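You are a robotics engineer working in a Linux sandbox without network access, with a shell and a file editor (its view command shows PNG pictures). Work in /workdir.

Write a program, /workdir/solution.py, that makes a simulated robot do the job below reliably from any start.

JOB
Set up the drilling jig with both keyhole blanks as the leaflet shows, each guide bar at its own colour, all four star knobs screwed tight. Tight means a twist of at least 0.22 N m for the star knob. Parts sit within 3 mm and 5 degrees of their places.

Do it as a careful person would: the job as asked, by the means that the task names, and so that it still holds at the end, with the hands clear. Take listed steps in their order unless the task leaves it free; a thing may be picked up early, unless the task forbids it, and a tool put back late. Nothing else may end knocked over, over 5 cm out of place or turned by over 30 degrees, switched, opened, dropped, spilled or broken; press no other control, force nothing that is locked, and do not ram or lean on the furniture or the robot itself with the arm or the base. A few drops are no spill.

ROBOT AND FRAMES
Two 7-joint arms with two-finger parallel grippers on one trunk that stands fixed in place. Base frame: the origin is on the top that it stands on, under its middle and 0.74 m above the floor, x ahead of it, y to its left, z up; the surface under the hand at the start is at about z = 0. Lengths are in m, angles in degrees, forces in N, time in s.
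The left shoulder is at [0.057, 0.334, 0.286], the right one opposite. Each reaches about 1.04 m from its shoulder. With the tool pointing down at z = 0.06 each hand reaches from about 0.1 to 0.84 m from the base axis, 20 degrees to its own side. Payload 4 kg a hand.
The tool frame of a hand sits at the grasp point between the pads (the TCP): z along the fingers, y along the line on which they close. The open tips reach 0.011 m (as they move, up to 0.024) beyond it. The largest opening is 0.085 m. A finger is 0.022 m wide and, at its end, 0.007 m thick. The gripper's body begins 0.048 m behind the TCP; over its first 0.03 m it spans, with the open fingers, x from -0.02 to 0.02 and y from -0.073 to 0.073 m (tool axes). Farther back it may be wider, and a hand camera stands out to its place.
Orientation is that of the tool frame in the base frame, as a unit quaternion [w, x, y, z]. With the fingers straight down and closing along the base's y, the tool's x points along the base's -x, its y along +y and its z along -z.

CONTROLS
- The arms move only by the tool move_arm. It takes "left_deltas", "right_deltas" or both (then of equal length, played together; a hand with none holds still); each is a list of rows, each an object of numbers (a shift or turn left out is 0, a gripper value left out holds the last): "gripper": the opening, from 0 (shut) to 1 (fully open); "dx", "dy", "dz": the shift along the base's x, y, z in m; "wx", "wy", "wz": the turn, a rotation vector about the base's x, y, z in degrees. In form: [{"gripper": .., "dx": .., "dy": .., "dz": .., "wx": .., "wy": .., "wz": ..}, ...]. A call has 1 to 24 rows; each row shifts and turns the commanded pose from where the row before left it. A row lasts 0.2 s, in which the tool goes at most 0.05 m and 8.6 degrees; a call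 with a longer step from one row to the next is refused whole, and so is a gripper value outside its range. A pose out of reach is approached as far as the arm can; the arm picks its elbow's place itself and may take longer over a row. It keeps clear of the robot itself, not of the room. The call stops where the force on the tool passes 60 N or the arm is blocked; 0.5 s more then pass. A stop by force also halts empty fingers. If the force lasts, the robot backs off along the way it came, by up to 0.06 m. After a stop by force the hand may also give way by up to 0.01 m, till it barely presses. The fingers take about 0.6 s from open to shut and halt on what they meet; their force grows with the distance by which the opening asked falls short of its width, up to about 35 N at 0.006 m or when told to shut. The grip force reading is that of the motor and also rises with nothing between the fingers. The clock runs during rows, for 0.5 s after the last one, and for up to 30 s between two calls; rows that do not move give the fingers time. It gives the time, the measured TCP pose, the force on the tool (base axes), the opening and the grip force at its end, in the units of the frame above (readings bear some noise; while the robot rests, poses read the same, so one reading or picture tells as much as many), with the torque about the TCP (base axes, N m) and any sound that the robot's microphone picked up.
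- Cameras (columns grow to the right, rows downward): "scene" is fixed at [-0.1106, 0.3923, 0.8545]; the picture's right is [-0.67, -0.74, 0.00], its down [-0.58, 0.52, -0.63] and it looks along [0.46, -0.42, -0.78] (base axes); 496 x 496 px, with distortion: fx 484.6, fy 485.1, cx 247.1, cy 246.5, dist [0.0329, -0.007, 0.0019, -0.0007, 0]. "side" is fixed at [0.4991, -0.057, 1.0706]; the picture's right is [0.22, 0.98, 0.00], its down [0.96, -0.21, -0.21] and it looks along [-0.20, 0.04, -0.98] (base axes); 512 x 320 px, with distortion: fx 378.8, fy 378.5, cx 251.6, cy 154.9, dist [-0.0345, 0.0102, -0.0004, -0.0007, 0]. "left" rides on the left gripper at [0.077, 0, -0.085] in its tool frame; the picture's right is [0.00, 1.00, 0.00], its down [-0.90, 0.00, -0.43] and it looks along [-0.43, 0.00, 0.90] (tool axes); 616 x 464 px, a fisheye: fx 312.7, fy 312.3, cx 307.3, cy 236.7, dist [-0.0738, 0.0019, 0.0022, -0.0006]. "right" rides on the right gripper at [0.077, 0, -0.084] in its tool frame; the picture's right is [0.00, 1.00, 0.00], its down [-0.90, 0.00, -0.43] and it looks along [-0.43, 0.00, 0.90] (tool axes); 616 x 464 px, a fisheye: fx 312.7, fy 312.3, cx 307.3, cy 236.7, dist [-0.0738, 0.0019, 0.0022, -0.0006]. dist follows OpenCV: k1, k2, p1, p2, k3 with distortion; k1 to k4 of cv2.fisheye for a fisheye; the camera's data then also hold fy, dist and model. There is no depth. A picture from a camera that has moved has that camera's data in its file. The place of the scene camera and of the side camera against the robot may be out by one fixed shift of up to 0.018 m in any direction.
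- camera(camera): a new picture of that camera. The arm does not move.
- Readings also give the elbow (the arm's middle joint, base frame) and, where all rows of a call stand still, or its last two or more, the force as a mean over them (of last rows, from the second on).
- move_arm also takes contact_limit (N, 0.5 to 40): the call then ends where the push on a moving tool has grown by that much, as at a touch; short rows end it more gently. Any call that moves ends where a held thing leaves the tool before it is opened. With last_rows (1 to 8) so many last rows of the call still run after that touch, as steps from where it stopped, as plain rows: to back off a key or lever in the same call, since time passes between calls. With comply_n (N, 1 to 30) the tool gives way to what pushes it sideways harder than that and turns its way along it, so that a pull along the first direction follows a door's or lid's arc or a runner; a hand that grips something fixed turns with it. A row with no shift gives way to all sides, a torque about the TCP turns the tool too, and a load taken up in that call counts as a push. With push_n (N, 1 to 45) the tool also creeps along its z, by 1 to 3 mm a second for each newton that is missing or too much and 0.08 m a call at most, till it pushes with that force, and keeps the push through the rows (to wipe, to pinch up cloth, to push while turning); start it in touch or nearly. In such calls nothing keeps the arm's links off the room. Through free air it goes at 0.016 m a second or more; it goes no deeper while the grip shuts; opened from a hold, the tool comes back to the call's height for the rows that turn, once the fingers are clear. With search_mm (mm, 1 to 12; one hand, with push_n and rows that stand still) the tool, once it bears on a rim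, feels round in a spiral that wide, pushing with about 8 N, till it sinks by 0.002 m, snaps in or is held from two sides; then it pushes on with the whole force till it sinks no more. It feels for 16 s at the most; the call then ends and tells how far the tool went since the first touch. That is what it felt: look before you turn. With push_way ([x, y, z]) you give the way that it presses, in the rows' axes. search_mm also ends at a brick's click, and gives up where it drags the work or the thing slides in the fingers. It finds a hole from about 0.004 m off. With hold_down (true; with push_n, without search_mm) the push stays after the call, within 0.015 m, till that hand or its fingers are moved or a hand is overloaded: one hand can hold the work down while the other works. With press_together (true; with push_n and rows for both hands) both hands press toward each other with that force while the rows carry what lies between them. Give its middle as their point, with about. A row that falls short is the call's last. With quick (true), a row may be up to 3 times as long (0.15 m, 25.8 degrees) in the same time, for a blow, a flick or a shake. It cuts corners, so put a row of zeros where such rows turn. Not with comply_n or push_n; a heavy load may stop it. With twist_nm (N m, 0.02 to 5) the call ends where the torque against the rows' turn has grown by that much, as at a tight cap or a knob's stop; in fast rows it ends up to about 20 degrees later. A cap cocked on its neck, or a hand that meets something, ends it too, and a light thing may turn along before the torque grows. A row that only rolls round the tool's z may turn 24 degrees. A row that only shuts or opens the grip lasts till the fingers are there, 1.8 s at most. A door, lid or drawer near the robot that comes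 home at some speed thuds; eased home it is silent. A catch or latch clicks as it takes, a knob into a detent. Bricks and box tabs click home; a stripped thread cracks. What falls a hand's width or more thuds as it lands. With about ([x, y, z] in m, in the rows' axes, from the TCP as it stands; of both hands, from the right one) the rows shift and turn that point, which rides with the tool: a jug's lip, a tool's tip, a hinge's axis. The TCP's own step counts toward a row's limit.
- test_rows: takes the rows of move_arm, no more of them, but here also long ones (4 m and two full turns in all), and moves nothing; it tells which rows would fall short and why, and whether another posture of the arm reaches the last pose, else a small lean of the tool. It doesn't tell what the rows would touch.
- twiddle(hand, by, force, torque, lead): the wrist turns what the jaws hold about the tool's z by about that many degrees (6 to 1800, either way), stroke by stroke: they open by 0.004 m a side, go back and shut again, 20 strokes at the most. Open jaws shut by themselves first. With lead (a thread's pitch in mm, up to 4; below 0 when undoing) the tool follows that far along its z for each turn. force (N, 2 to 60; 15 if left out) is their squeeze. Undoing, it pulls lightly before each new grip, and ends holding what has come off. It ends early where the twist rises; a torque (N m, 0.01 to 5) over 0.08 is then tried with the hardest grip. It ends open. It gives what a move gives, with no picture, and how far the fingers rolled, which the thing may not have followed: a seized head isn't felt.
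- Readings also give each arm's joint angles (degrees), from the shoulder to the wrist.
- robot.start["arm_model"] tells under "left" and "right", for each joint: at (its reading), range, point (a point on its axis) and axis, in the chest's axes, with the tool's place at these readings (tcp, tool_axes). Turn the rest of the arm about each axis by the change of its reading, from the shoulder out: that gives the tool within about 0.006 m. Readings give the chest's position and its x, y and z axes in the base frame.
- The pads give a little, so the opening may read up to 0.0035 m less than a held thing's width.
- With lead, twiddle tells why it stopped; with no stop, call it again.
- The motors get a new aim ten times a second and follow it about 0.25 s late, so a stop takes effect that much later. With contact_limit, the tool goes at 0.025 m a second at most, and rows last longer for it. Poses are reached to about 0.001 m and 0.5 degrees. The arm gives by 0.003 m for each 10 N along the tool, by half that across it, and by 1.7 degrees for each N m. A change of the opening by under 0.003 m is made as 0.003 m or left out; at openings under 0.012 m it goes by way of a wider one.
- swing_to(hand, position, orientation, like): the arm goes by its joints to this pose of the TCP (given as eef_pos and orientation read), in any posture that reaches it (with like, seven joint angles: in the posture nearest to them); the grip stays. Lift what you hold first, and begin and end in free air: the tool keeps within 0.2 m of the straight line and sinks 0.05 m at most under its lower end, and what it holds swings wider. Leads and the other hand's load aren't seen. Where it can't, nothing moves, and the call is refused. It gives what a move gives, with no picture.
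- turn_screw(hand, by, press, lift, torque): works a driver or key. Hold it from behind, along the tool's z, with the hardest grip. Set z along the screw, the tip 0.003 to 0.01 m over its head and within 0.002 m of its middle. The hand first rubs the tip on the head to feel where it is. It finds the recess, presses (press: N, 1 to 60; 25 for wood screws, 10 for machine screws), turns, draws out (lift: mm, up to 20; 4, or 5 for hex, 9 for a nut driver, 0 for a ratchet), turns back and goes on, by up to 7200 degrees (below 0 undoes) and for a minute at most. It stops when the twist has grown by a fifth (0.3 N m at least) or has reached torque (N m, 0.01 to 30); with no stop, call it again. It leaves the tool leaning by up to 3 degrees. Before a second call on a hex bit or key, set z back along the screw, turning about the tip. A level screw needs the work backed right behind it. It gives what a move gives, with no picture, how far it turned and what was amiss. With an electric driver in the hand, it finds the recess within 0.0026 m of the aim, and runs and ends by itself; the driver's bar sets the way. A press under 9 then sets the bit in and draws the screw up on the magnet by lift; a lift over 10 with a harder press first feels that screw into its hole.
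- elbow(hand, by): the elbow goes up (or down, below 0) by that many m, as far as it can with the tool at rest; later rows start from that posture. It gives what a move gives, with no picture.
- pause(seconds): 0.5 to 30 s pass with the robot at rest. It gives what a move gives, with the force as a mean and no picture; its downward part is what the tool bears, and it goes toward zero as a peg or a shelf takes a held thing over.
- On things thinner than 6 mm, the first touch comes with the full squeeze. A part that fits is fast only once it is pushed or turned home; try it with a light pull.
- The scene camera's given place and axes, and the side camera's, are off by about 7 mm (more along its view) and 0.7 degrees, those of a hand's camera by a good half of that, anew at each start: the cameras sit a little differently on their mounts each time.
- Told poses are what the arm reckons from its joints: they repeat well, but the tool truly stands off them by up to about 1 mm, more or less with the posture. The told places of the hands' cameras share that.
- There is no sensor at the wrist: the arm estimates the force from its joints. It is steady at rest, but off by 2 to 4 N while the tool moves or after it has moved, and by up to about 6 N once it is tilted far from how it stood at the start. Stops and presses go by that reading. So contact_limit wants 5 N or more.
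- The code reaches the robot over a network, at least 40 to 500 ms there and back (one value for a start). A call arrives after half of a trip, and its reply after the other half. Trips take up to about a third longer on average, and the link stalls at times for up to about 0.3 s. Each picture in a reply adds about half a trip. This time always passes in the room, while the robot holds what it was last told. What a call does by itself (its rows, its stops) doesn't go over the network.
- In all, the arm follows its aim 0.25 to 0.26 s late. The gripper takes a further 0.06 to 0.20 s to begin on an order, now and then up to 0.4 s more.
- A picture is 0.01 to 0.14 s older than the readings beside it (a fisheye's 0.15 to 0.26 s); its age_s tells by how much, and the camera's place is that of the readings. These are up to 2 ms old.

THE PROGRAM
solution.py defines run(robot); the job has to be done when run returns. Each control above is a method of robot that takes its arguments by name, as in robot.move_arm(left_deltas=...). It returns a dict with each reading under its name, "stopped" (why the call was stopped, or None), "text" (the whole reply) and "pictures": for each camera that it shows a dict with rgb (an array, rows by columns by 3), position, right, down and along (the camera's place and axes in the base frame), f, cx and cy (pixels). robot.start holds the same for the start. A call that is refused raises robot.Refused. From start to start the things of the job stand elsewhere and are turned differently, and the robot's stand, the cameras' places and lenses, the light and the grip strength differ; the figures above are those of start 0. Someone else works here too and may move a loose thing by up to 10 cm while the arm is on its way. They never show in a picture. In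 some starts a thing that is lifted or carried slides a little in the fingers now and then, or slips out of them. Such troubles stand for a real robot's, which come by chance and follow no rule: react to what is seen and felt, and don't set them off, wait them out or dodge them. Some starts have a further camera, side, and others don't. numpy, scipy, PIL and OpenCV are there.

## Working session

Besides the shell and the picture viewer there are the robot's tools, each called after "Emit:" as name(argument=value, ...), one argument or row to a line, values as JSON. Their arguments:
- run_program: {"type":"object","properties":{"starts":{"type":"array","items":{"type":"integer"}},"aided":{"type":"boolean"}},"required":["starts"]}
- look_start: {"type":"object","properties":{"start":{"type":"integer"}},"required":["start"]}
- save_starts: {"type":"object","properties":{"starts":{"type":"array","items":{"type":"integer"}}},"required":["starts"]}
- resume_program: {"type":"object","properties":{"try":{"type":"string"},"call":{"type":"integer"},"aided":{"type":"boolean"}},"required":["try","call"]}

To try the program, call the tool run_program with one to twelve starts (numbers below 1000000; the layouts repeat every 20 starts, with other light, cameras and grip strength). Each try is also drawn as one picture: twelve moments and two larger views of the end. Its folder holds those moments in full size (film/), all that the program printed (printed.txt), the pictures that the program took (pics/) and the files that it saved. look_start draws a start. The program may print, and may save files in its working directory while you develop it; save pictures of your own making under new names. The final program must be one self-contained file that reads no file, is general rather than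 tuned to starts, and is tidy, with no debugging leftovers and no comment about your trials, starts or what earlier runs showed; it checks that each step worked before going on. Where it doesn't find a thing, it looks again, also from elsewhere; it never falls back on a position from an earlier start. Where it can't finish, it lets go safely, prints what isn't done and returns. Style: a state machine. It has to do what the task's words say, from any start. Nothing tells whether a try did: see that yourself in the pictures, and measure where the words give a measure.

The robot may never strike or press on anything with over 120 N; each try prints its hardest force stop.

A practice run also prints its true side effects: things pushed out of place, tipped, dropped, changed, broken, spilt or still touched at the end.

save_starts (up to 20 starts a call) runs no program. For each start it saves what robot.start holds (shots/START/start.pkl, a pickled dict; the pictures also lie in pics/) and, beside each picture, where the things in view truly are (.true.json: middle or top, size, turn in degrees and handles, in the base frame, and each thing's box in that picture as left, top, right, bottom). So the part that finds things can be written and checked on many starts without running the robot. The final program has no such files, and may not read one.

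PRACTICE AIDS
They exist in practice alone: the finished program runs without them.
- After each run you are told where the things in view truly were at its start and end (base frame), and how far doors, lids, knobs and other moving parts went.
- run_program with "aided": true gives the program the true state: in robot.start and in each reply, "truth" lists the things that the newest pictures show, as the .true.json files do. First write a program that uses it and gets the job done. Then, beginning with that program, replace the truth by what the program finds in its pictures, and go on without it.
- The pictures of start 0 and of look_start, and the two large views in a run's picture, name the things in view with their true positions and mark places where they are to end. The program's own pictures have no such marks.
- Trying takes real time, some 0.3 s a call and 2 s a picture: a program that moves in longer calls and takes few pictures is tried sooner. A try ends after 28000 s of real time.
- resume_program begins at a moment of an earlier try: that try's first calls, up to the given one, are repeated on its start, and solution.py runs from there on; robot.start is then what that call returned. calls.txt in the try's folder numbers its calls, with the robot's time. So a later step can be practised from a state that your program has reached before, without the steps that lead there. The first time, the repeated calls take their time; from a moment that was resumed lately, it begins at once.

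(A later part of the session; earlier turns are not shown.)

```bash
cd /workdir && cat src/6_cell.py
```

```text
# ---------------------------------------------------------------- both arms among the obstacles

BODY_POINTS = np.vstack([box.skin(20 * MM) for box in HAND_BODY])
LOW_THINGS = 0.032      # loose parts and their holders are all lower than this
IMPOSSIBLE = 100.0      # a cost that rules a choice out


@lru_cache(maxsize=64)
def finger_points(opening, pitch):
    return np.vstack([box.skin(pitch) for box in finger_boxes(opening)])


def distances(points, boxes, most):
    """The least distance from the points to each box that may lie within `most` of them."""
    middle = (points.min(axis=0) + points.max(axis=0))[None] / 2
    radius = np.linalg.norm(points - middle, axis=1).max()
    return [box.distance(points).min() for box in boxes if box.distance(middle)[0] < radius + most]


def clearance(points, boxes, most=0.03):
    return min([most] + distances(points, boxes, most))


def penalty(room, wanted, needed):
    """A cost that rises as the room shrinks below what is wanted, and is impossible below what is needed."""
    return 4 * max(0.0, 1 - room / wanted) ** 2 + (IMPOSSIBLE + 1e4 * (needed - room) if room < needed else 0)


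class Cell:
    """Chooses poses and paths for the hands; one works while the other is parked."""

    def __init__(self, robot):
        self.robot, self.readings = robot, dict(robot.start)
        self.arms = [Arm(robot, self.readings, name) for name in ("left", "right")]
        self.arm = None
        self.plate = np.eye(4)
        self.leaflets = []
        self.jig = PLATE.solids + STUD_SOLIDS       # in the plate's frame; grows as parts go on
        self.pins = []                              # the pins that still stand in their block
        self.failed_grips = []                      # tool poses at which taking a part didn't work
        self.random = np.random.default_rng(0)

    def other(self, arm):
        return self.arms[arm is self.arms[0]]

    def furniture(self):
        bases = [cylinder(52, (0, 350)).at(shift(*arm.shoulder[:2])) for arm in self.arms]
        return TRUNK + bases + self.leaflets

    def obstacles(self):
        return self.furniture() + placed(self.jig + [WALL] + FAR_ENDS, self.plate) + self.pins

    def link_room(self, arm, links):
        return clearance(arm.spine(links), TRUNK + [WALL.at(self.plate)] + self.leaflets, 0.1) - 0.05

    def reach_cost(self, arm, T):
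        """How awkward the pose is for this arm: reach, wrist range, and its links near the trunk or the wall."""
        joints, slack, links = arm.posture(T)
        return (penalty(slack, 0.04, 0.0) + penalty(np.pi - abs(joints[6]), 40 * DEG, 12 * DEG)
                + penalty(abs(joints[5]), 20 * DEG, 0.0) + penalty(self.link_room(arm, links), 0.03, 0.005))

    def body_cost(self, T, boxes, wanted=0.015):
        return penalty(clearance(apply(T, BODY_POINTS), boxes, wanted), wanted, 4 * MM)

    def change_cost(self, arm, T):
        """The bother of getting there: waking a parked arm, and turning the wrist."""
        return 1.5 * (arm is not self.arm) + 0.25 * abs(arm.posture(T).joints[6] - arm.joints[6])

    # ------------------------------------------------------------ paths

    def routes(self, arm, goal, height, tries):
        """Ways to the goal as (straight moves out, postures to swing through, straight moves in), the plain one first."""
        def lifted(T, z):
            return shift(z=max(0.0, z - T[2, 3])) @ T

        def aside(T, attempt):
            return shift(*self.random.normal(0, 0.04, 2)) @ T if attempt > 8 and self.random.random() < 0.4 else T

        for attempt in range(tries):
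            z = height + [0, 0.04, 0.1, 0.17][attempt % 4]
            out, into = aside(arm.aim, attempt), aside(goal, attempt)
            first, last = arm.posture(lifted(out, z)), arm.posture(lifted(into, z))
            postures = [arm.joints + wrap(first.joints - arm.posture(arm.aim).joints), last.joints]
            if attempt > 3 and self.random.random() < 0.7:
                via = np.array([np.interp(self.random.random(), (0, 1), pair) for pair in zip(*postures)])
                T = shift(*self.random.normal(0, 0.03 + attempt * MM, 2)) @ arm.forward(via)[0]
                middle = arm.posture(lifted(T, z))
                if middle.slack < 0:
                    continue
                postures.insert(1, np.r_[middle.joints[:6], via[6]])
            yield [out, lifted(out, z)], postures, [lifted(into, z), into, goal]

    def find_route(self, arm, goal, load, opening, tries):
        boxes = self.obstacles() + self.other(arm).solids()
        cloud = np.vstack([BODY_POINTS] + [finger_points(round(width, 3), 12 * MM) for width in (arm.opening, opening)]
                          + [box.skin(8 * MM) for box in load])
        ends = [(T[:3, 3], clearance(apply(T, cloud), boxes)) for T in (arm.aim, goal)]
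        slack = min(0.0, arm.posture(arm.aim).slack - 0.005)
        link_room = min(0.005, self.link_room(arm, arm.forward(arm.joints)[1]) - 0.005)
        hang = -min(apply(pose(rotation=T[:3, :3]), cloud)[:, 2].min() for T in (arm.aim, goal))
        height = max(box.T[2, 3] + box.half[2] for box in self.jig) + 0.022

        def clear(T):
            needed = min([0.012] + [room - 2 * MM + 0.1 * np.linalg.norm(T[:3, 3] - end) for end, room in ends])
            return clearance(apply(T, cloud), boxes) >= needed

        def straight(corners):
            return all(arm.posture(T).slack >= slack and abs(arm.posture(T).joints[6]) < 173 * DEG and clear(T)
                       for A, B in zip(corners, corners[1:]) if not np.allclose(A, B) for T in between(A, B, 0.015))

        def swung(postures):
            for a, b in zip(postures, postures[1:]):
                count = int((np.abs(b - a) * [0.6, 0.6, 0.4, 0.5, 0.3, 0.3, 0.12]).max() / 0.015) + 2
                for T, links in map(arm.forward, np.linspace(a, b, count)[1:]):
                    if (apply(T, cloud)[:, 2].min() < LOW_THINGS + 0.025 or not clear(T)
                            or self.link_room(arm, links) < link_room):
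                        return False
            return True

        near = apart(arm.aim, goal) < 0.03 and np.linalg.norm(rotation_between(arm.aim, goal)) < 20 * DEG
        if near and min(arm.aim[2, 3], goal[2, 3]) - hang > LOW_THINGS + 0.01 and straight([arm.aim, goal]):
            return [], [], [goal]
        for out, postures, into in self.routes(arm, goal, height + hang, tries):
            if straight([arm.aim] + out) and straight(into) and swung(postures):
                return out, postures, into
        raise Setback("no clear path")

    def fly(self, arm, goal, load=(), opening=None, tries=120):
        """Take the hand, with the boxes it holds (tool frame), through free air to the goal."""
        out, postures, into = self.find_route(arm, goal, load, opening or arm.opening, tries)
        for T in out:
            if not np.allclose(T, arm.aim, atol=MM):
                arm.glide(T)
        hops = [joints for a, b in zip(postures, postures[1:])
                for joints in np.linspace(a, b, int(np.abs(b - a)[:2].max() / (55 * DEG)) + 2)[1:]]
        for joints in hops:
            arm.swing(into[0] if joints is hops[-1] else arm.forward(joints)[0], joints)
        for A, B in zip(into, into[1:-1]):
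            if not np.allclose(A, B, atol=MM) and not np.allclose(B, goal, atol=MM):
                arm.glide(B)
        arm.glide(goal, opening=opening)
        if np.linalg.norm((arm.T - goal)[:3, 3]) > 5 * MM or np.linalg.norm(rotation_between(arm.T, goal)) > 3 * DEG:
            arm.forget_aim()
            raise Setback("the hand fell short")

    def travel(self, arm, goal, load=(), opening=None):
        self.park(self.other(arm))
        self.arm, arm.parked = arm, False
        self.fly(arm, goal, load, opening)

    def park(self, arm):
        """Swing an arm to its own side, as far round as the room allows."""
        outward = np.sign(arm.shoulder[1] - self.other(arm).shoulder[1])
        for bearing, (radius, z) in itertools.product(np.arange(90, -31, -15) * DEG * outward, [(0.3, 0.3), (0.24, 0.43)]):
            if arm.parked:
                return
            place = apply(planar(*arm.shoulder[:2], bearing), [radius, 0, z])
            poses = [tool_pose(place, yaw) for yaw in np.arange(0, 360, 20) * DEG]
            T = min(poses, key=lambda T: self.reach_cost(arm, T) + self.change_cost(arm, T)
                    + self.body_cost(T, self.obstacles(), 0.03))
            try:
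                self.find_route(arm, T, (), arm.opening, 1)
            except Setback:
                continue
            self.fly(arm, T)
            arm.parked = True
        if not arm.parked:
            raise Setback(f"the {arm.name} arm can't move aside")

    # ------------------------------------------------------------ looking

    def look(self):
        """A picture by the working hand, once it is at rest."""
        arm = self.arm
        arm.call("pause", seconds=0.5)
        data = arm.call("camera", camera=arm.name)["pictures"][arm.name]
        in_the_way = placed(finger_boxes(arm.opening) + [PALM], arm.T) + self.other(arm).solids()[:2]
        return Picture(data, arm.mount, arm.grey, in_the_way)

    def view(self, point, height):
        """A picture from about `height` straight above the point, by whichever hand gets there best."""
        boxes, options = self.obstacles(), []
        for yaw, (extra, back, pitch, cost) in itertools.product(
                np.arange(0, 360, 15) * DEG + self.random.uniform(0, 15 * DEG),
                [(0, 0, -12, 0), (0.04, 0, -12, 1), (0.02, 0.025, 0, 1.5), (0.05, -0.02, -25, 3), (0.09, 0.02, -8, 3),
                 (0.04, 0.08, 12, 5), (0.06, 0.13, 25, 8)]):
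            T = tool_pose((0, 0, 0), yaw, pitch * DEG)
            eye = apply(planar(*point[:2], yaw), [-back, 0, height + extra])
            T[:3, 3] = eye - T[:3, :3] @ CAMERA_AT
            options += [(cost + self.reach_cost(arm, T) + self.change_cost(arm, T), arm, T)
                        for arm in self.arms if arm.calibrated]
        fingers, costed = finger_points(FULL_OPENING, 12 * MM), []
        for cost, arm, T in sorted(options, key=lambda option: option[0]):
            if cost < IMPOSSIBLE and sum(other[0] < cost for other in costed) < 3:
                cost += self.body_cost(T, boxes, 0.03) + penalty(clearance(apply(T, fingers), boxes), 0.03, 0.01)
                costed.append((cost, arm, T))
        for cost, arm, T in sorted(costed, key=lambda option: option[0])[:3]:
            if cost < IMPOSSIBLE:
                try:
                    self.travel(arm, T, opening=FULL_OPENING)
                    return self.look()
                except Setback as setback:
                    print("looking from elsewhere:", setback)
        raise Setback("no hand can look there")

    def calibrate(self, arm):
        """Turn the wrist alone above the plate to learn how the camera sits; gives the pictures."""
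        toward = unit(np.r_[(arm.shoulder - self.plate[:3, 3])[:2], 0])
        places = [np.r_[self.plate[:2, 3], 0.19] + toward * d for d in (0, 0.03, -0.03, 0.06, -0.06, 0.09, 0.12, 0.15)]
        places = [place for place in places if arm.posture(tool_pose(place, 0)).slack > 0.03]
        if not places:
            raise Setback("the plate is out of reach")
        bearing = arm.bearing(tool_pose(places[0], 0))
        rolls = np.array([125, 0, -125]) * DEG * np.sign(arm.joints[6] + 1e-6)
        goals = [tool_pose(places[0], bearing + np.pi - arm.sense * roll) for roll in rolls]
        self.travel(arm, goals[0], opening=FULL_OPENING)
        joints, views = arm.posture(goals[0]).joints, []
        for roll, goal in zip(rolls, goals):
            arm.swing(goal, np.r_[joints[:6], roll])
            picture = self.look()
            found = measure_plate(picture, self.plate)
            if found is not None:
                views.append((picture, found))
        if len(views) < 2:
            raise Setback("the plate isn't in the pictures")
        mount, plate, error = solve_mount(views)
        note(f"{arm.name} camera: {mm(mount[:3, 3])} plate {show(plate)} {error:.2f} {len(views)}")  # DEV
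        if error > 0.6:
            raise Setback("the pictures of the plate disagree")
        middle = apply(plate, np.c_[circle(25 * MM), np.full(24, PLATE_TOP * MM)])
        arm.mount, arm.grey = mount, np.median([picture.colour_at(middle) for picture, _ in views
                                                if picture.shows(middle).any()], axis=0)
        self.plate = arm.plate = planar(*plate[:2, 3], heading(plate))
        arm.calibrated = True
        for picture, _ in views:
            picture.regrade(arm.grey)
        return [picture for picture, _ in views]
```

```bash
cd /workdir && cat src/7_grips.py src/8_job.py
```

```text
# ---------------------------------------------------------------- how parts are gripped

Grip = namedtuple("Grip", "tool width gap cost")            # tool: in the part's frame; gap: the room beside each pad
Plan = namedtuple("Plan", "cost arm grip source goal")      # source, goal: the part's pose when taken and when let go
Sighting = namedtuple("Sighting", "pose clutter neighbours")
HOVER = shift(z=0.05)
HALF_FINGER = 11 * MM
SMALL_GRIPS = {PIN: (8, 18), BUSH: (16, 10), KNOB: (30, 9.5)}       # width, and how far down the fingers go
FIRST_TURN = 150 * DEG      # a knob is turned this far before the fingers first let go of it


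def pinch(place, yaw, pitch, width, depth, slide=0.0):
    """The tool pose with the pads on both sides of `place` and their lowest corners `depth` below it."""
    T = tool_pose((0, 0, 0), yaw, pitch)
    side = 1 if pitch >= 0 else -1
    corner = T[:3, :3] @ [side * HALF_FINGER, 0, tip_reach(width)]
    lead = side * HALF_FINGER * max(0.0, 1 - abs(pitch) / (45 * DEG)) + slide
    T[:3, 3] = place - depth * UP - lead * np.array([np.cos(yaw), np.sin(yaw), 0]) - corner
    return T


def upright_grips(kind):
    """Grips from above."""
    pitches, slides, gap = (0, 10, -10, 20, -20, 30, -30), (0,), 3.5
    if kind is BLANK:       # one finger goes into the keyhole, the other on the sloping outer edge
        spots = [(-4.2, side * 25.85, side * 5 + flip, 0) for side in (1, -1) for flip in (0, 180)]
        width, depth, gap, pitches = 39.4, 5.5, 2.3, pitches[:3]
    elif kind in SMALL_GRIPS:
        spots, (width, depth) = [(0, 0, 0, 0)], SMALL_GRIPS[kind]
        slides = (0,) if kind is PIN else (0, 4, -4, 7, -7)
    else:
        spots = [(0, side * y, yaw, (y / 30) ** 2) for y in (0, 22, 28, 40, 55) for side in (1, -1) for yaw in (90, -90)]
        width, depth = np.ptp(kind.outline[:, 0]), 8.0
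    return [Grip(pinch(np.array([x * MM, y * MM, kind.height]), yaw * DEG, pitch * DEG, width * MM, depth * MM, slide * MM),
                 width * MM, gap * MM, cost + abs(pitch) / 7 + abs(slide) / 3)
            for (x, y, yaw, cost), pitch, slide in itertools.product(spots, pitches, slides)]


def toppled_grips(kind, how):
    """Grips on a small part that isn't upright; the leaning ones let the hand give it a quarter turn."""
    rest, width = RESTS[kind][how], SMALL_GRIPS[kind][0] * MM
    if kind is KNOB and how == LYING:       # on its side it stands on two lobes and is gripped on two others
        width = 32.6 * MM
    axis = apply(rest, np.outer(kind.height - np.arange(0, HEADS[kind][1], 0.5) * MM, UP))
    place, grips = axis.mean(axis=0), []
    for yaw, pitch, slide in itertools.product((0, 180), (0, 16, -16, 23, -23, 30, -30, 35, -45, -55), range(-10, 11, 2)):
        T = pinch(place, yaw * DEG, pitch * DEG, width, min(place[2] - 1.4 * MM, 9 * MM), slide * MM)
        across, _, along = apply(inverse(T), axis).T
        covered = 0.5 * MM * (np.minimum(tip_reach(width) - along, HALF_FINGER - np.abs(across)) > MM).sum()
        if covered >= 4.5 * MM:
            grips.append(Grip(inverse(rest) @ T, width, 4 * MM, abs(pitch) / 20 + abs(slide) / 10 + penalty(covered, 0.012, 0)))
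    return grips


def twins(kind, T, period):
    """The poses in which the part looks as it does at T, when it may be turned by `period` about its axis."""
    ends = [T, T @ RESTS[PIN][UPSIDE_DOWN]] if kind is PIN else [T]
    return [end @ turn(z=yaw) for end in ends for yaw in np.arange(0, 2 * np.pi - 1e-6, period or 15 * DEG)]


def holds_on(kind, T):
    """The ways to take the part at T, as (its pose, a grip)."""
    how = attitude(T)
    if kind not in RESTS:
        return [(T, grip) for grip in upright_grips(kind)]
    sources = [twin for twin in twins(kind, T, 2 * np.pi if how == LYING else kind.period) if attitude(twin) == how]
    return list(itertools.product(sources, upright_grips(kind) if how == UPRIGHT else toppled_grips(kind, how)))


def stance_cost(cell, arm, T, opening, boxes, clutter):
    """How cramped the hand is when it grips or lets go at T."""
    def terms():
        yield IMPOSSIBLE * (T[2, 2] > -0.25)
        fingers, body = apply(T, finger_points(round(opening, 4), 3 * MM)), apply(T, BODY_POINTS)
        yield penalty(fingers[:, 2].min(), 2 * MM, MM) + penalty(body[:, 2].min(), 15 * MM, 8 * MM)
        yield cell.reach_cost(arm, T)
        if clutter:
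            yield sum(penalty(gap, 7 * MM, 0.5 * MM) for gap in clutter.distances(fingers))
            yield penalty(min(clutter.distances(body)), 15 * MM, 4 * MM)
        yield sum(penalty(gap, 7 * MM, 0.5 * MM) for gap in distances(fingers, boxes, 0.01))
        yield cell.body_cost(T, boxes) + penalty(body[:, 2].min() - LOW_THINGS * (clutter is None), 15 * MM, 4 * MM)
        yield cell.body_cost(HOVER @ T, boxes) + IMPOSSIBLE * (cell.reach_cost(arm, HOVER @ T) >= IMPOSSIBLE)

    for cost in itertools.accumulate(terms()):
        if cost >= IMPOSSIBLE:
            break
    return cost


def best_plan(cell, sighting, holds, goals, clutter=None, screwing=False, short=0.0):
    """The cheapest arm, hold and goal, or None.

    `clutter` is what stands round the goals; the hand needs room only down to `short` above them.
    """
    boxes, known = cell.obstacles(), {}
    best = Plan(IMPOSSIBLE, None, None, None, None)

    def setting_cost(arm, grip, goal, roll):
        T = shift(z=short) @ goal @ grip.tool
        key = (arm.name, *np.round(T[:3].ravel(), 3))
        if key not in known:
            cost = stance_cost(cell, arm, T, grip.width + 5 * MM, boxes, clutter)
            known[key] = cost, arm.posture(T).joints[6] if cost < IMPOSSIBLE else 0.0
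        cost, new_roll = known[key]
        return cost + 0.15 * abs(new_roll - roll) + screwing * 2 * abs(new_roll + arm.sense * FIRST_TURN / 2)

    picks = [(grip.cost + cell.change_cost(arm, source @ grip.tool), arm, source, grip)
             for arm in cell.arms if arm.calibrated for source, grip in holds]
    for cost, arm, source, grip in sorted(picks, key=lambda pick: pick[0]):
        if cost >= best.cost:
            break
        T = source @ grip.tool
        cost += stance_cost(cell, arm, T, grip.width + 2 * grip.gap, boxes + sighting.neighbours, sighting.clutter)
        cost += 4 * sum(np.allclose(T, failed, atol=0.1) and apart(T, failed) < 5 * MM for failed in cell.failed_grips)
        if cost < best.cost:
            roll = arm.posture(T).joints[6]
            for goal in goals:
                total = cost + setting_cost(arm, grip, goal, roll)
                if total < best.cost:
                    best = Plan(total, arm, grip, source, goal)
    return best if best.arm else None


def seating_plan(cell, kind, sighting, seat):
    """A plan that takes the part straight to its seat, or None."""
    holds = holds_on(kind, sighting.pose)
    if kind is KNOB:        # it must be turned about the tool's own axis
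        holds = [(source, grip) for source, grip in holds if attitude(source) == UPRIGHT and grip.cost == 0]
        return best_plan(cell, sighting, holds, twins(kind, seat, 0), screwing=True)
    short = 4 * MM if attitude(sighting.pose) == LYING else 0.0     # the fingertips push it the rest of the way
    return best_plan(cell, sighting, holds, twins(kind, seat, kind.period), short=short)


def free_spots(cell, kind, seat, floor):
    """Places on the bare table with room for the part and the hand, the handiest first."""
    area, radius = WORK_AREA.at(cell.plate), np.linalg.norm(kind.outline, axis=1).max() * MM
    ranked, spots = [], []
    for place in floor.grid.points(0.0)[::10, ::10].reshape(-1, 1, 3):
        room = floor.distances(place)[0] - radius
        if room > 0.03 and area.distance(place)[0] < -0.05:
            hand = tool_pose(place[0] + 0.04 * UP, 0)
            slack = min(arm.posture(hand).slack for arm in cell.arms)
            ranked.append((-30 * min(room, 0.08) - 10 * min(slack, 0.05) + 5 * apart(hand, seat), pose(place[0])))
    for _, T in sorted(ranked, key=lambda spot: spot[0]):
        if len(spots) < 5 and all(apart(T, other) > 0.05 for other in spots):
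            spots.append(T)
    return spots


def relay_plan(cell, kind, sighting, seat, floor):
    """A plan that sets the part down on free table, more nearly upright if need be, from where it can go on."""
    rests = RESTS.get(kind, [np.eye(4)])

    def poses_at(spot, how):
        return [spot @ turn(z=yaw) @ rests[how] for yaw in np.arange(0, 360, 30) * DEG]

    def goes_on(spot, T):
        there = Sighting(T, floor, [])
        return seating_plan(cell, kind, there, seat) or (
            attitude(T) != UPRIGHT and best_plan(cell, there, holds_on(kind, T), poses_at(spot, attitude(T) - 1), floor))

    now, spots = attitude(sighting.pose), free_spots(cell, kind, seat, floor)
    for how, spot in itertools.product(range(max(now - 1, UPRIGHT), now + 1), spots):
        goals = poses_at(spot, how)
        while plan := best_plan(cell, sighting, holds_on(kind, sighting.pose), goals, floor):
            if goes_on(spot, plan.goal):
                return plan
            goals = [T for T in goals if np.linalg.norm(rotation_between(T, plan.goal)) > 40 * DEG]
    return None

# ---------------------------------------------------------------- the job

# seat: the part's final pose in the plate's frame.  entry: how far above it the part first meets the jig.
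# caught: below this height it is guided and needs no more searching.
Step = namedtuple("Step", "kind seat entry caught")


def steps(kind, places, z, entry, caught):
    return [Step(kind, shift(x * MM, y * MM, z * MM), entry * MM, caught * MM) for x, y in places]


LAYER, BAR_TOP, BUSH_SINK = 9.7, 57.0, 9.5
PIN_TOP = PLATE_TOP - PIN_SINK + PIN.height / MM
LEAFLET_STEPS = (
    steps(PIN, PIN_HOLES, PLATE_TOP - PIN_SINK, PIN_SINK, 8)
    + steps(STRIP, [(x, 0) for x in ROW.values()], PLATE_TOP, STUD_TOP - PLATE_TOP, 3)
    + [step for z in PLATE_TOP + LAYER * np.array([1, 2]) for step in steps(BLANK, [(1.0, 0)], z, PIN_TOP - z, 2)]
    + [step for colour, x in ROW.items() for step in steps(BARS[colour], [(x, 0)], BAR_TOP - 29, STUD_TOP - BAR_TOP + 29, 3)]
    + steps(BUSH, [(x, side * BUSH_Y[colour]) for colour, x in ROW.items() for side in (1, -1)],
            BAR_TOP - BUSH_SINK, BUSH_SINK, 6)
    + steps(KNOB, STUDS, BAR_TOP, STUD_TOP - BAR_TOP, 9))

SURVEY_PLACES = [(x, y) for y in (0.33, 0.1, -0.15, -0.4) for x in (-0.15, 0.15)]
IN_HAND = np.array([2 * MM, 0.4 * MM, 1 * MM, 0.005, 0.02, 0.005])      # how freely a held thing is fitted, tool axes
PLATE_PLAY = np.array([0.8 * MM, 0.8 * MM, 0.4 * MM, 0.001, 0.001, 0.004])
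PUSH_FIT = 35.0         # N, for pins and bushes
THREAD_PITCH = 1.25     # mm
TIGHT = 0.45            # N m, twice what the job asks for
MOST_SETBACKS = 10      # for one part


class State(Enum):
    CALIBRATE = auto()
    SURVEY = auto()
    NEXT_STEP = auto()
    FIND = auto()
    PLAN = auto()
    MAKE_ROOM = auto()
    PICK = auto()
    LINE_UP = auto()
    SEAT = auto()
    SCREW = auto()
    SET_DOWN = auto()
    LET_GO = auto()
    CHECK = auto()
    RECOVER = auto()
    FINISH = auto()
    STOPPED = auto()


class Job:
    """The state machine: each state is a method that gives the next state."""

    def __init__(self, robot):
        self.robot, self.cell = robot, Cell(robot)
        self.todo = list(LEAFLET_STEPS)
        self.album, self.leads = [], {}
        self.sighting = self.plan_made = self.block = None
        self.held = None        # the pose of the part in the tool's frame
        self.home = None        # the tool's pose with that part seated
        self.relaying = False   # the part is on its way to the table, not to the jig
        self.setbacks = self.surveys = 0

    def run(self, state=State.CALIBRATE):
        while state is not State.STOPPED:
            try:
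                state = getattr(self, state.name.lower())()
            except Setback as setback:
                print(f"{state.name}: {setback}")
                state = State.STOPPED if state is State.FINISH else State.RECOVER
            checkpoint(self, state)  # DEV

    @property
    def step(self):
        return self.todo[0]

    @property
    def arm(self):
        return self.cell.arm

    def screens(self):
        """What hides the table, or shows colours that are not those of loose parts."""
        return self.cell.furniture() + placed(self.cell.jig, self.cell.plate)

    # ------------------------------------------------------------ getting to know the table

    def calibrate(self):
        cell, grid = self.cell, Grid((0.3, 0), 0.8, 4 * MM)
        found = [hit for data in self.robot.start["pictures"].values() for hit in spot_plate(Picture(data), grid)]
        if not found:
            raise Setback("the plate isn't in sight")
        cell.plate = max(found, key=lambda hit: hit[0])[1]
        for arm in cell.arms:
            self.album += cell.calibrate(arm)
        return State.SURVEY

    def lookouts(self, near):
        """Places from above which the table can be seen, the nearest first; they differ in each survey."""
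        places = [np.r_[place + self.cell.random.normal(0, 0.04 * min(self.surveys, 2), 2), 0] for place in SURVEY_PLACES]
        return sorted(apply(self.cell.plate, places), key=lambda place: np.linalg.norm(place - near))

    def survey(self):
        """Look over the whole table from high up."""
        cell = self.cell
        if self.surveys:
            self.album = []
        for place in self.lookouts(self.arm.shoulder):
            try:
                self.album.append(cell.view(place, 0.38))
            except Setback as setback:
                print("survey:", setback)
        cell.leaflets = cell.leaflets or find_leaflets(self.album, cell.plate, cell.furniture())
        self.leads, self.surveys = {}, self.surveys + 1
        return State.FIND if self.surveys > 1 else State.NEXT_STEP

    def leads_to(self, kind):
        """Places where the survey shows something like this kind, the likeliest first."""
        if kind not in self.leads:
            level = RACK_TOP * MM if kind is BLANK else 0.0
            hits = [hit for picture in self.album
                    for hit in spot(kind, picture, Grid(picture.eye, 0.3, 2.5 * MM), level, self.screens(), 0.45)]
            hits = [hit for hit in hits if WORK_AREA.at(self.cell.plate).distance(hit[1][None, :3, 3])[0] < 0]
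            spacing = 0.02 if kind in RESTS else 0.035
            ranked = sorted(((score + 0.02 * sum(apart(T, other) < spacing for _, other in hits)
                              - max(0.0, apart(T, self.cell.plate) - 0.4), T) for score, T in hits),
                            key=lambda hit: -hit[0])
            kept = []
            for _, T in ranked:
                if all(apart(T, other) > spacing for other in kept):
                    kept.append(T)
            self.leads[kind] = [T[:3, 3] for T in kept[:7]]
        return self.leads[kind]

    # ------------------------------------------------------------ one part

    def next_step(self):
        self.setbacks, self.cell.failed_grips = 0, []
        if not self.todo:
            return State.FINISH
        note(f"== {len(LEAFLET_STEPS) - len(self.todo)} {self.step.kind.name} call {self.robot.n}")  # DEV
        return State.FIND

    def find(self):
        """Look closely at the likeliest place for the next part."""
        kind, cell = self.step.kind, self.cell
        sought = PIN_BLOCK if kind is PIN else kind
        leads = self.leads_to(sought)
        if not leads:
            self.setbacks += 3
            if self.setbacks > MOST_SETBACKS:
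                raise Setback(f"no {kind.name} is to be found")
            return State.SURVEY
        place = leads.pop(0)
        picture = cell.view(place, 0.2 if sought.period < 2 else 0.23)
        poses = examine(sought, picture, place, self.screens())
        if not poses:
            return State.FIND
        T = poses[0]
        middle = apply(T, [0, 0, sought.height / 2])
        leads[:] = [middle] + [lead for lead in leads if apart(pose(lead), T) > 0.02]
        if apart(pose(middle), pose(place)) > 0.035:
            return State.FIND
        if kind is PIN:
            pins = find_pins(picture, T)
            if not pins:
                leads.pop(0)
                return State.FIND
            self.block, T = T, pins[0]
            cell.pins = [box.at(other) for other in pins[1:] for box in PIN.solids]
        knobs = [box.at(other) for other in examine(KNOB, picture, middle, self.screens())
                 if kind is not KNOB or apart(other, T) > 0.01 for box in KNOB.solids]
        self.sighting = Sighting(T, clutter_round(picture, middle, self.screens() + placed(kind.solids, T)), knobs)
        return State.PLAN

    def plan(self):
        self.plan_made = seating_plan(self.cell, self.step.kind, self.sighting, self.cell.plate @ self.step.seat)
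        self.relaying = self.plan_made is None
        return State.MAKE_ROOM if self.relaying else State.PICK

    def make_room(self):
        """No hand can take the part straight to its seat: find free table on which to put it for a better grip."""
        kind, seat = self.step.kind, self.cell.plate @ self.step.seat
        self.setbacks += 1
        for place in self.lookouts(apply(self.cell.plate, [0, -0.2, 0]))[:4]:
            floor = not_bare(self.cell.view(place, 0.38), self.screens())
            self.plan_made = relay_plan(self.cell, kind, self.sighting, seat, floor)
            if self.plan_made:
                return State.PICK
        raise Setback(f"no hand can take the {kind.name} from where it is")

    def pick(self):
        """Measure the part again from just above, go down round it, shut the fingers and lift it."""
        kind, cell, (_, arm, grip, T, _) = self.step.kind, self.cell, self.plan_made
        p = self.plan_made; note(f"   plan {arm.name} cost {p.cost:.1f} grip {show(grip.tool @ POINTING_DOWN)}" + f" relay to {show(p.goal)}" * self.relaying)  # DEV
        cell.failed_grips.append(T @ grip.tool)
        cell.travel(arm, HOVER @ T @ grip.tool, opening=grip.width + 2 * grip.gap)
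        picture = cell.look()
        if attitude(T) != UPRIGHT:
            rest = RESTS[kind][attitude(T)]
            fit = silhouette_fit(kind, picture, (T @ inverse(rest))[:3, 3], rest)
        elif kind is PIN:
            fit = measure(PIN_BLOCK, picture, self.block, 3 * MM, cell.pins + placed(PIN.solids, T))
            fit = Fit(fit.pose @ inverse(self.block) @ T, fit.score, fit.count)
        else:
            fit = measure(kind, picture, T, 4 * MM, self.screens())
        note(f"   again {show(inverse(T) @ fit.pose)} {fit.score:.2f} {fit.count}")  # DEV
        spin = rotation_between(T, fit.pose)[2]
        if fit.score < 0.5 or apart(fit.pose, T) > 4 * MM or abs(spin) > 15 * DEG:
            raise Setback(f"the {kind.name} isn't where it was")
        T = pose(np.r_[fit.pose[:2, 3], T[2, 3]], (turn(z=spin) @ T)[:3, :3])
        arm.glide(shift(z=0.035) @ T @ grip.tool)
        if arm.move(T @ grip.tool, 5 * MM, contact_limit=7) and (arm.T - T @ grip.tool)[2, 3] > 1.5 * MM:
            raise Setback("the fingers met something")
        tool = arm.T
        arm.grip(0.0)
        note(f"   gripped {arm.opening * 1e3:.1f} off {show(inverse(T @ grip.tool) @ tool)}")  # DEV
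        if not self.holding():
            raise Setback(f"the fingers didn't close on the {kind.name}")
        slip = inverse(tool) @ T @ grip.tool        # the pads put right all but what lies in their plane
        self.held = shift(slip[0, 3], 0, slip[2, 3]) @ turn(y=rotation_between(np.eye(4), slip)[1]) @ inverse(grip.tool)
        self.plan_made = self.plan_made._replace(source=T)
        if kind is not PIN:
            self.leads[kind].pop(0)
        arm.rise(0.03)
        return State.SET_DOWN if self.relaying else State.LINE_UP

    def holding(self):
        return -4.5 * MM < self.arm.opening - self.plan_made.grip.width < 2.5 * MM

    def load(self):
        return placed(self.step.kind.solids, self.held)

    def line_up(self):
        """Carry the part over its seat, and measure it and the plate in one picture."""
        (kind, _, entry, _), arm, cell = self.step, self.arm, self.cell
        seat = inverse(cell.plate) @ self.plan_made.goal
        cell.travel(arm, shift(z=entry + 0.015) @ arm.plate @ seat @ inverse(self.held), self.load())
        picture, T = cell.look(), arm.T @ self.held
        plate = picture.fit(PLATE.edges, arm.plate, PLATE_PLAY, (4, 3, 2), placed(cell.jig[1:], arm.plate) + placed(kind.solids, T))
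        part = picture.fit(kind.edges, T, IN_HAND, (6, 4, 2), frame=arm.T)
        note(f"   at seat {mm((plate.pose @ seat - arm.plate @ seat)[:3, 3])} {plate.score:.2f} {plate.count}; held {show(inverse(arm.T) @ part.pose @ inverse(self.held))} {part.score:.2f} {part.count} open {arm.opening * 1e3:.1f} call {self.robot.n}")  # DEV
        if kind.period > 2 and part.score > 0.5:
            self.held = inverse(arm.T) @ part.pose
        seen = plate.pose if plate.score > 0.8 else arm.plate
        self.home = planar(*seen[:2, 3], heading(seen)) @ seat @ inverse(self.held)
        return State.SEAT

    def height(self):
        return self.arm.T[2, 3] - self.home[2, 3]

    def seat(self):
        """Lower the part; wherever it is held up, feel round for the way on."""
        (kind, _, entry, caught), arm = self.step, self.arm
        arm.glide(shift(z=entry + 4 * MM) @ self.home)
        for searches in range(4):
            arm.lower(self.home[2, 3] - 3 * MM, 8)
            note(f"   down {show(arm.T @ inverse(self.home)).split(']')[1]}] {mm((arm.T - self.home)[:3, 3])} F {arm.force}")  # DEV
            if self.height() < caught or not self.holding() or searches == 3:
                break
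            arm.press(12, search_mm=4)
            note(f"   searched {show(arm.T @ inverse(self.home)).split(']')[1]}] {mm((arm.T - self.home)[:3, 3])} F {arm.force}")  # DEV
        if self.height() >= caught or not self.holding():
            raise Setback(f"the {kind.name} doesn't go home")
        return State.SCREW if kind is KNOB else State.LET_GO

    def screw(self):
        """Start the thread, try it with a light pull, then screw the knob down."""
        arm = self.arm
        arm.follow([arm.aim @ turn(z=angle) for angle in np.linspace(0, FIRST_TURN, 11)[1:]], push_n=6)
        start = arm.aim
        note(f"   turned {mm((arm.T - self.home)[:3, 3])} q7 {arm.joints[6] / DEG:.0f}")  # DEV
        pulled = arm.move(shift(z=8 * MM) @ start, MM, contact_limit=12)
        note(f"   pulled {mm((arm.T - self.home)[:3, 3])} {bool(pulled)}")  # DEV
        if not pulled:
            raise Setback("the thread hasn't caught")
        self.held = None
        for _ in range(6):
            reply = arm.call("twiddle", hand=arm.name, by=1800, force=25, torque=TIGHT, lead=THREAD_PITCH)
            arm.forget_aim()
            note(f"   twiddle {mm((arm.T - self.home)[:3, 3])} {reply['fingers rolled']} {reply['stopped']}")  # DEV
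            if reply["stopped"]:
                break
        if "torque asked for" not in str(reply["stopped"]):
            raise Setback(f"the knob isn't tight: {reply['stopped']}")
        return State.LET_GO

    def set_down(self):
        arm, T = self.arm, self.plan_made.goal @ inverse(self.held)
        self.cell.travel(arm, shift(z=0.035) @ T, self.load())
        arm.lower(T[2, 3] - 8 * MM, 6)
        note(f"   set down {mm((arm.T - T)[:3, 3])}")  # DEV
        if self.step.kind is not PIN:
            self.leads_to(self.step.kind).insert(0, self.plan_made.goal[:3, 3])
        return State.LET_GO

    def let_go(self):
        arm = self.arm
        arm.grip(max(arm.opening, self.plan_made.grip.width + 5 * MM))
        self.held = None
        arm.rise(0.035 if self.step.kind in RESTS else 0.05)
        return State.FIND if self.relaying else State.CHECK

    def check(self):
        """Small parts are felt for, large ones looked at."""
        (kind, seat, *_), cell = self.step, self.cell
        if kind in RESTS:
            seated = abs(self.feel_top()) < 2.5 * MM
        else:
            seated = self.shows_seated(cell.look()) or self.shows_seated(cell.view(apply(cell.plate, seat[:3, 3]), 0.24))
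        if not seated:
            raise Setback(f"the {kind.name} isn't in its place")
        cell.jig, cell.pins = cell.jig + placed(kind.solids, seat), cell.pins if kind is PIN else []
        self.todo.pop(0)
        return State.NEXT_STEP

    def shows_seated(self, picture):
        kind, T = self.step.kind, self.arm.plate @ self.step.seat
        fit = measure(kind, picture, T, 3 * MM, placed(STUD_SOLIDS, self.arm.plate))
        note(f"   check {show(inverse(T) @ fit.pose)} {fit.score:.2f} {fit.count}")  # DEV
        return fit.score > 0.5 and np.linalg.norm((fit.pose - T)[:3, 3]) < 3.5 * MM

    def feel_top(self):
        """Put the shut fingertips on the part; gives how far its top is above where it should be."""
        (kind, seat, *_), arm = self.step, self.arm
        top, axes = apply(arm.plate @ seat, kind.height * UP), arm.aim[:3, :3]
        lean = -np.sign(axes[2, 0]) if abs(axes[2, 0]) > 0.08 else 0.0
        T = pose(top - axes @ [lean * HALF_FINGER, 0, tip_reach(0.0)], axes)
        arm.glide(pose(np.r_[T[:2, 3], arm.aim[2, 3]], axes), opening=0.0)
        met = arm.lower(T[2, 3] - 4 * MM, 6)
        if met and kind is not KNOB and arm.T[2, 3] > T[2, 3] + 1.2 * MM:
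            arm.press(PUSH_FIT)
        above = arm.T[2, 3] - T[2, 3]
        note(f"   felt {above * 1e3:.1f} {met}")  # DEV
        arm.rise(0.025)
        return above

    # ------------------------------------------------------------ trouble and the end

    def recover(self):
        """Get the hand clear, then go on from what it holds, or look for the part again."""
        arm, self.setbacks = self.arm, self.setbacks + 1
        note(f"   recover call {self.robot.n} at {show(arm.T @ POINTING_DOWN)} open {arm.opening * 1e3:.1f}")  # DEV
        if self.setbacks > MOST_SETBACKS or arm is None:
            return State.FINISH
        arm.forget_aim()
        lost = self.held is not None and not self.holding()
        if lost:
            print(f"the {self.step.kind.name} has left the fingers")
            place, self.held = (arm.T @ self.held)[:3, 3], None
            if self.step.kind is not PIN:
                self.leads_to(self.step.kind).insert(0, place * [1, 1, 0])
        if self.held is None and self.plan_made and arm.opening < self.plan_made.grip.width + 5 * MM:
            arm.grip(max(arm.opening + 5 * MM, self.plan_made.grip.width + 5 * MM))
        if arm.T[2, 3] < 0.14:
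            arm.move(HOVER @ arm.aim, 0.01, contact_limit=30)
        if lost: self.cell.look(); self.cell.view(place, 0.25)  # DEV
        if not self.surveys:
            return State.CALIBRATE
        if self.held is None:
            return State.FIND
        if self.relaying or self.setbacks % 3 == 0:
            self.relaying, self.plan_made = True, self.plan_made._replace(goal=self.plan_made.source)
            return State.SET_DOWN
        return State.LINE_UP

    def finish(self):
        if self.todo:
            print("Not done:", ", ".join(step.kind.name for step in self.todo))
        for arm in self.cell.arms:
            self.cell.park(arm)
        return State.STOPPED


def run(robot):
    Job(robot).run()
```

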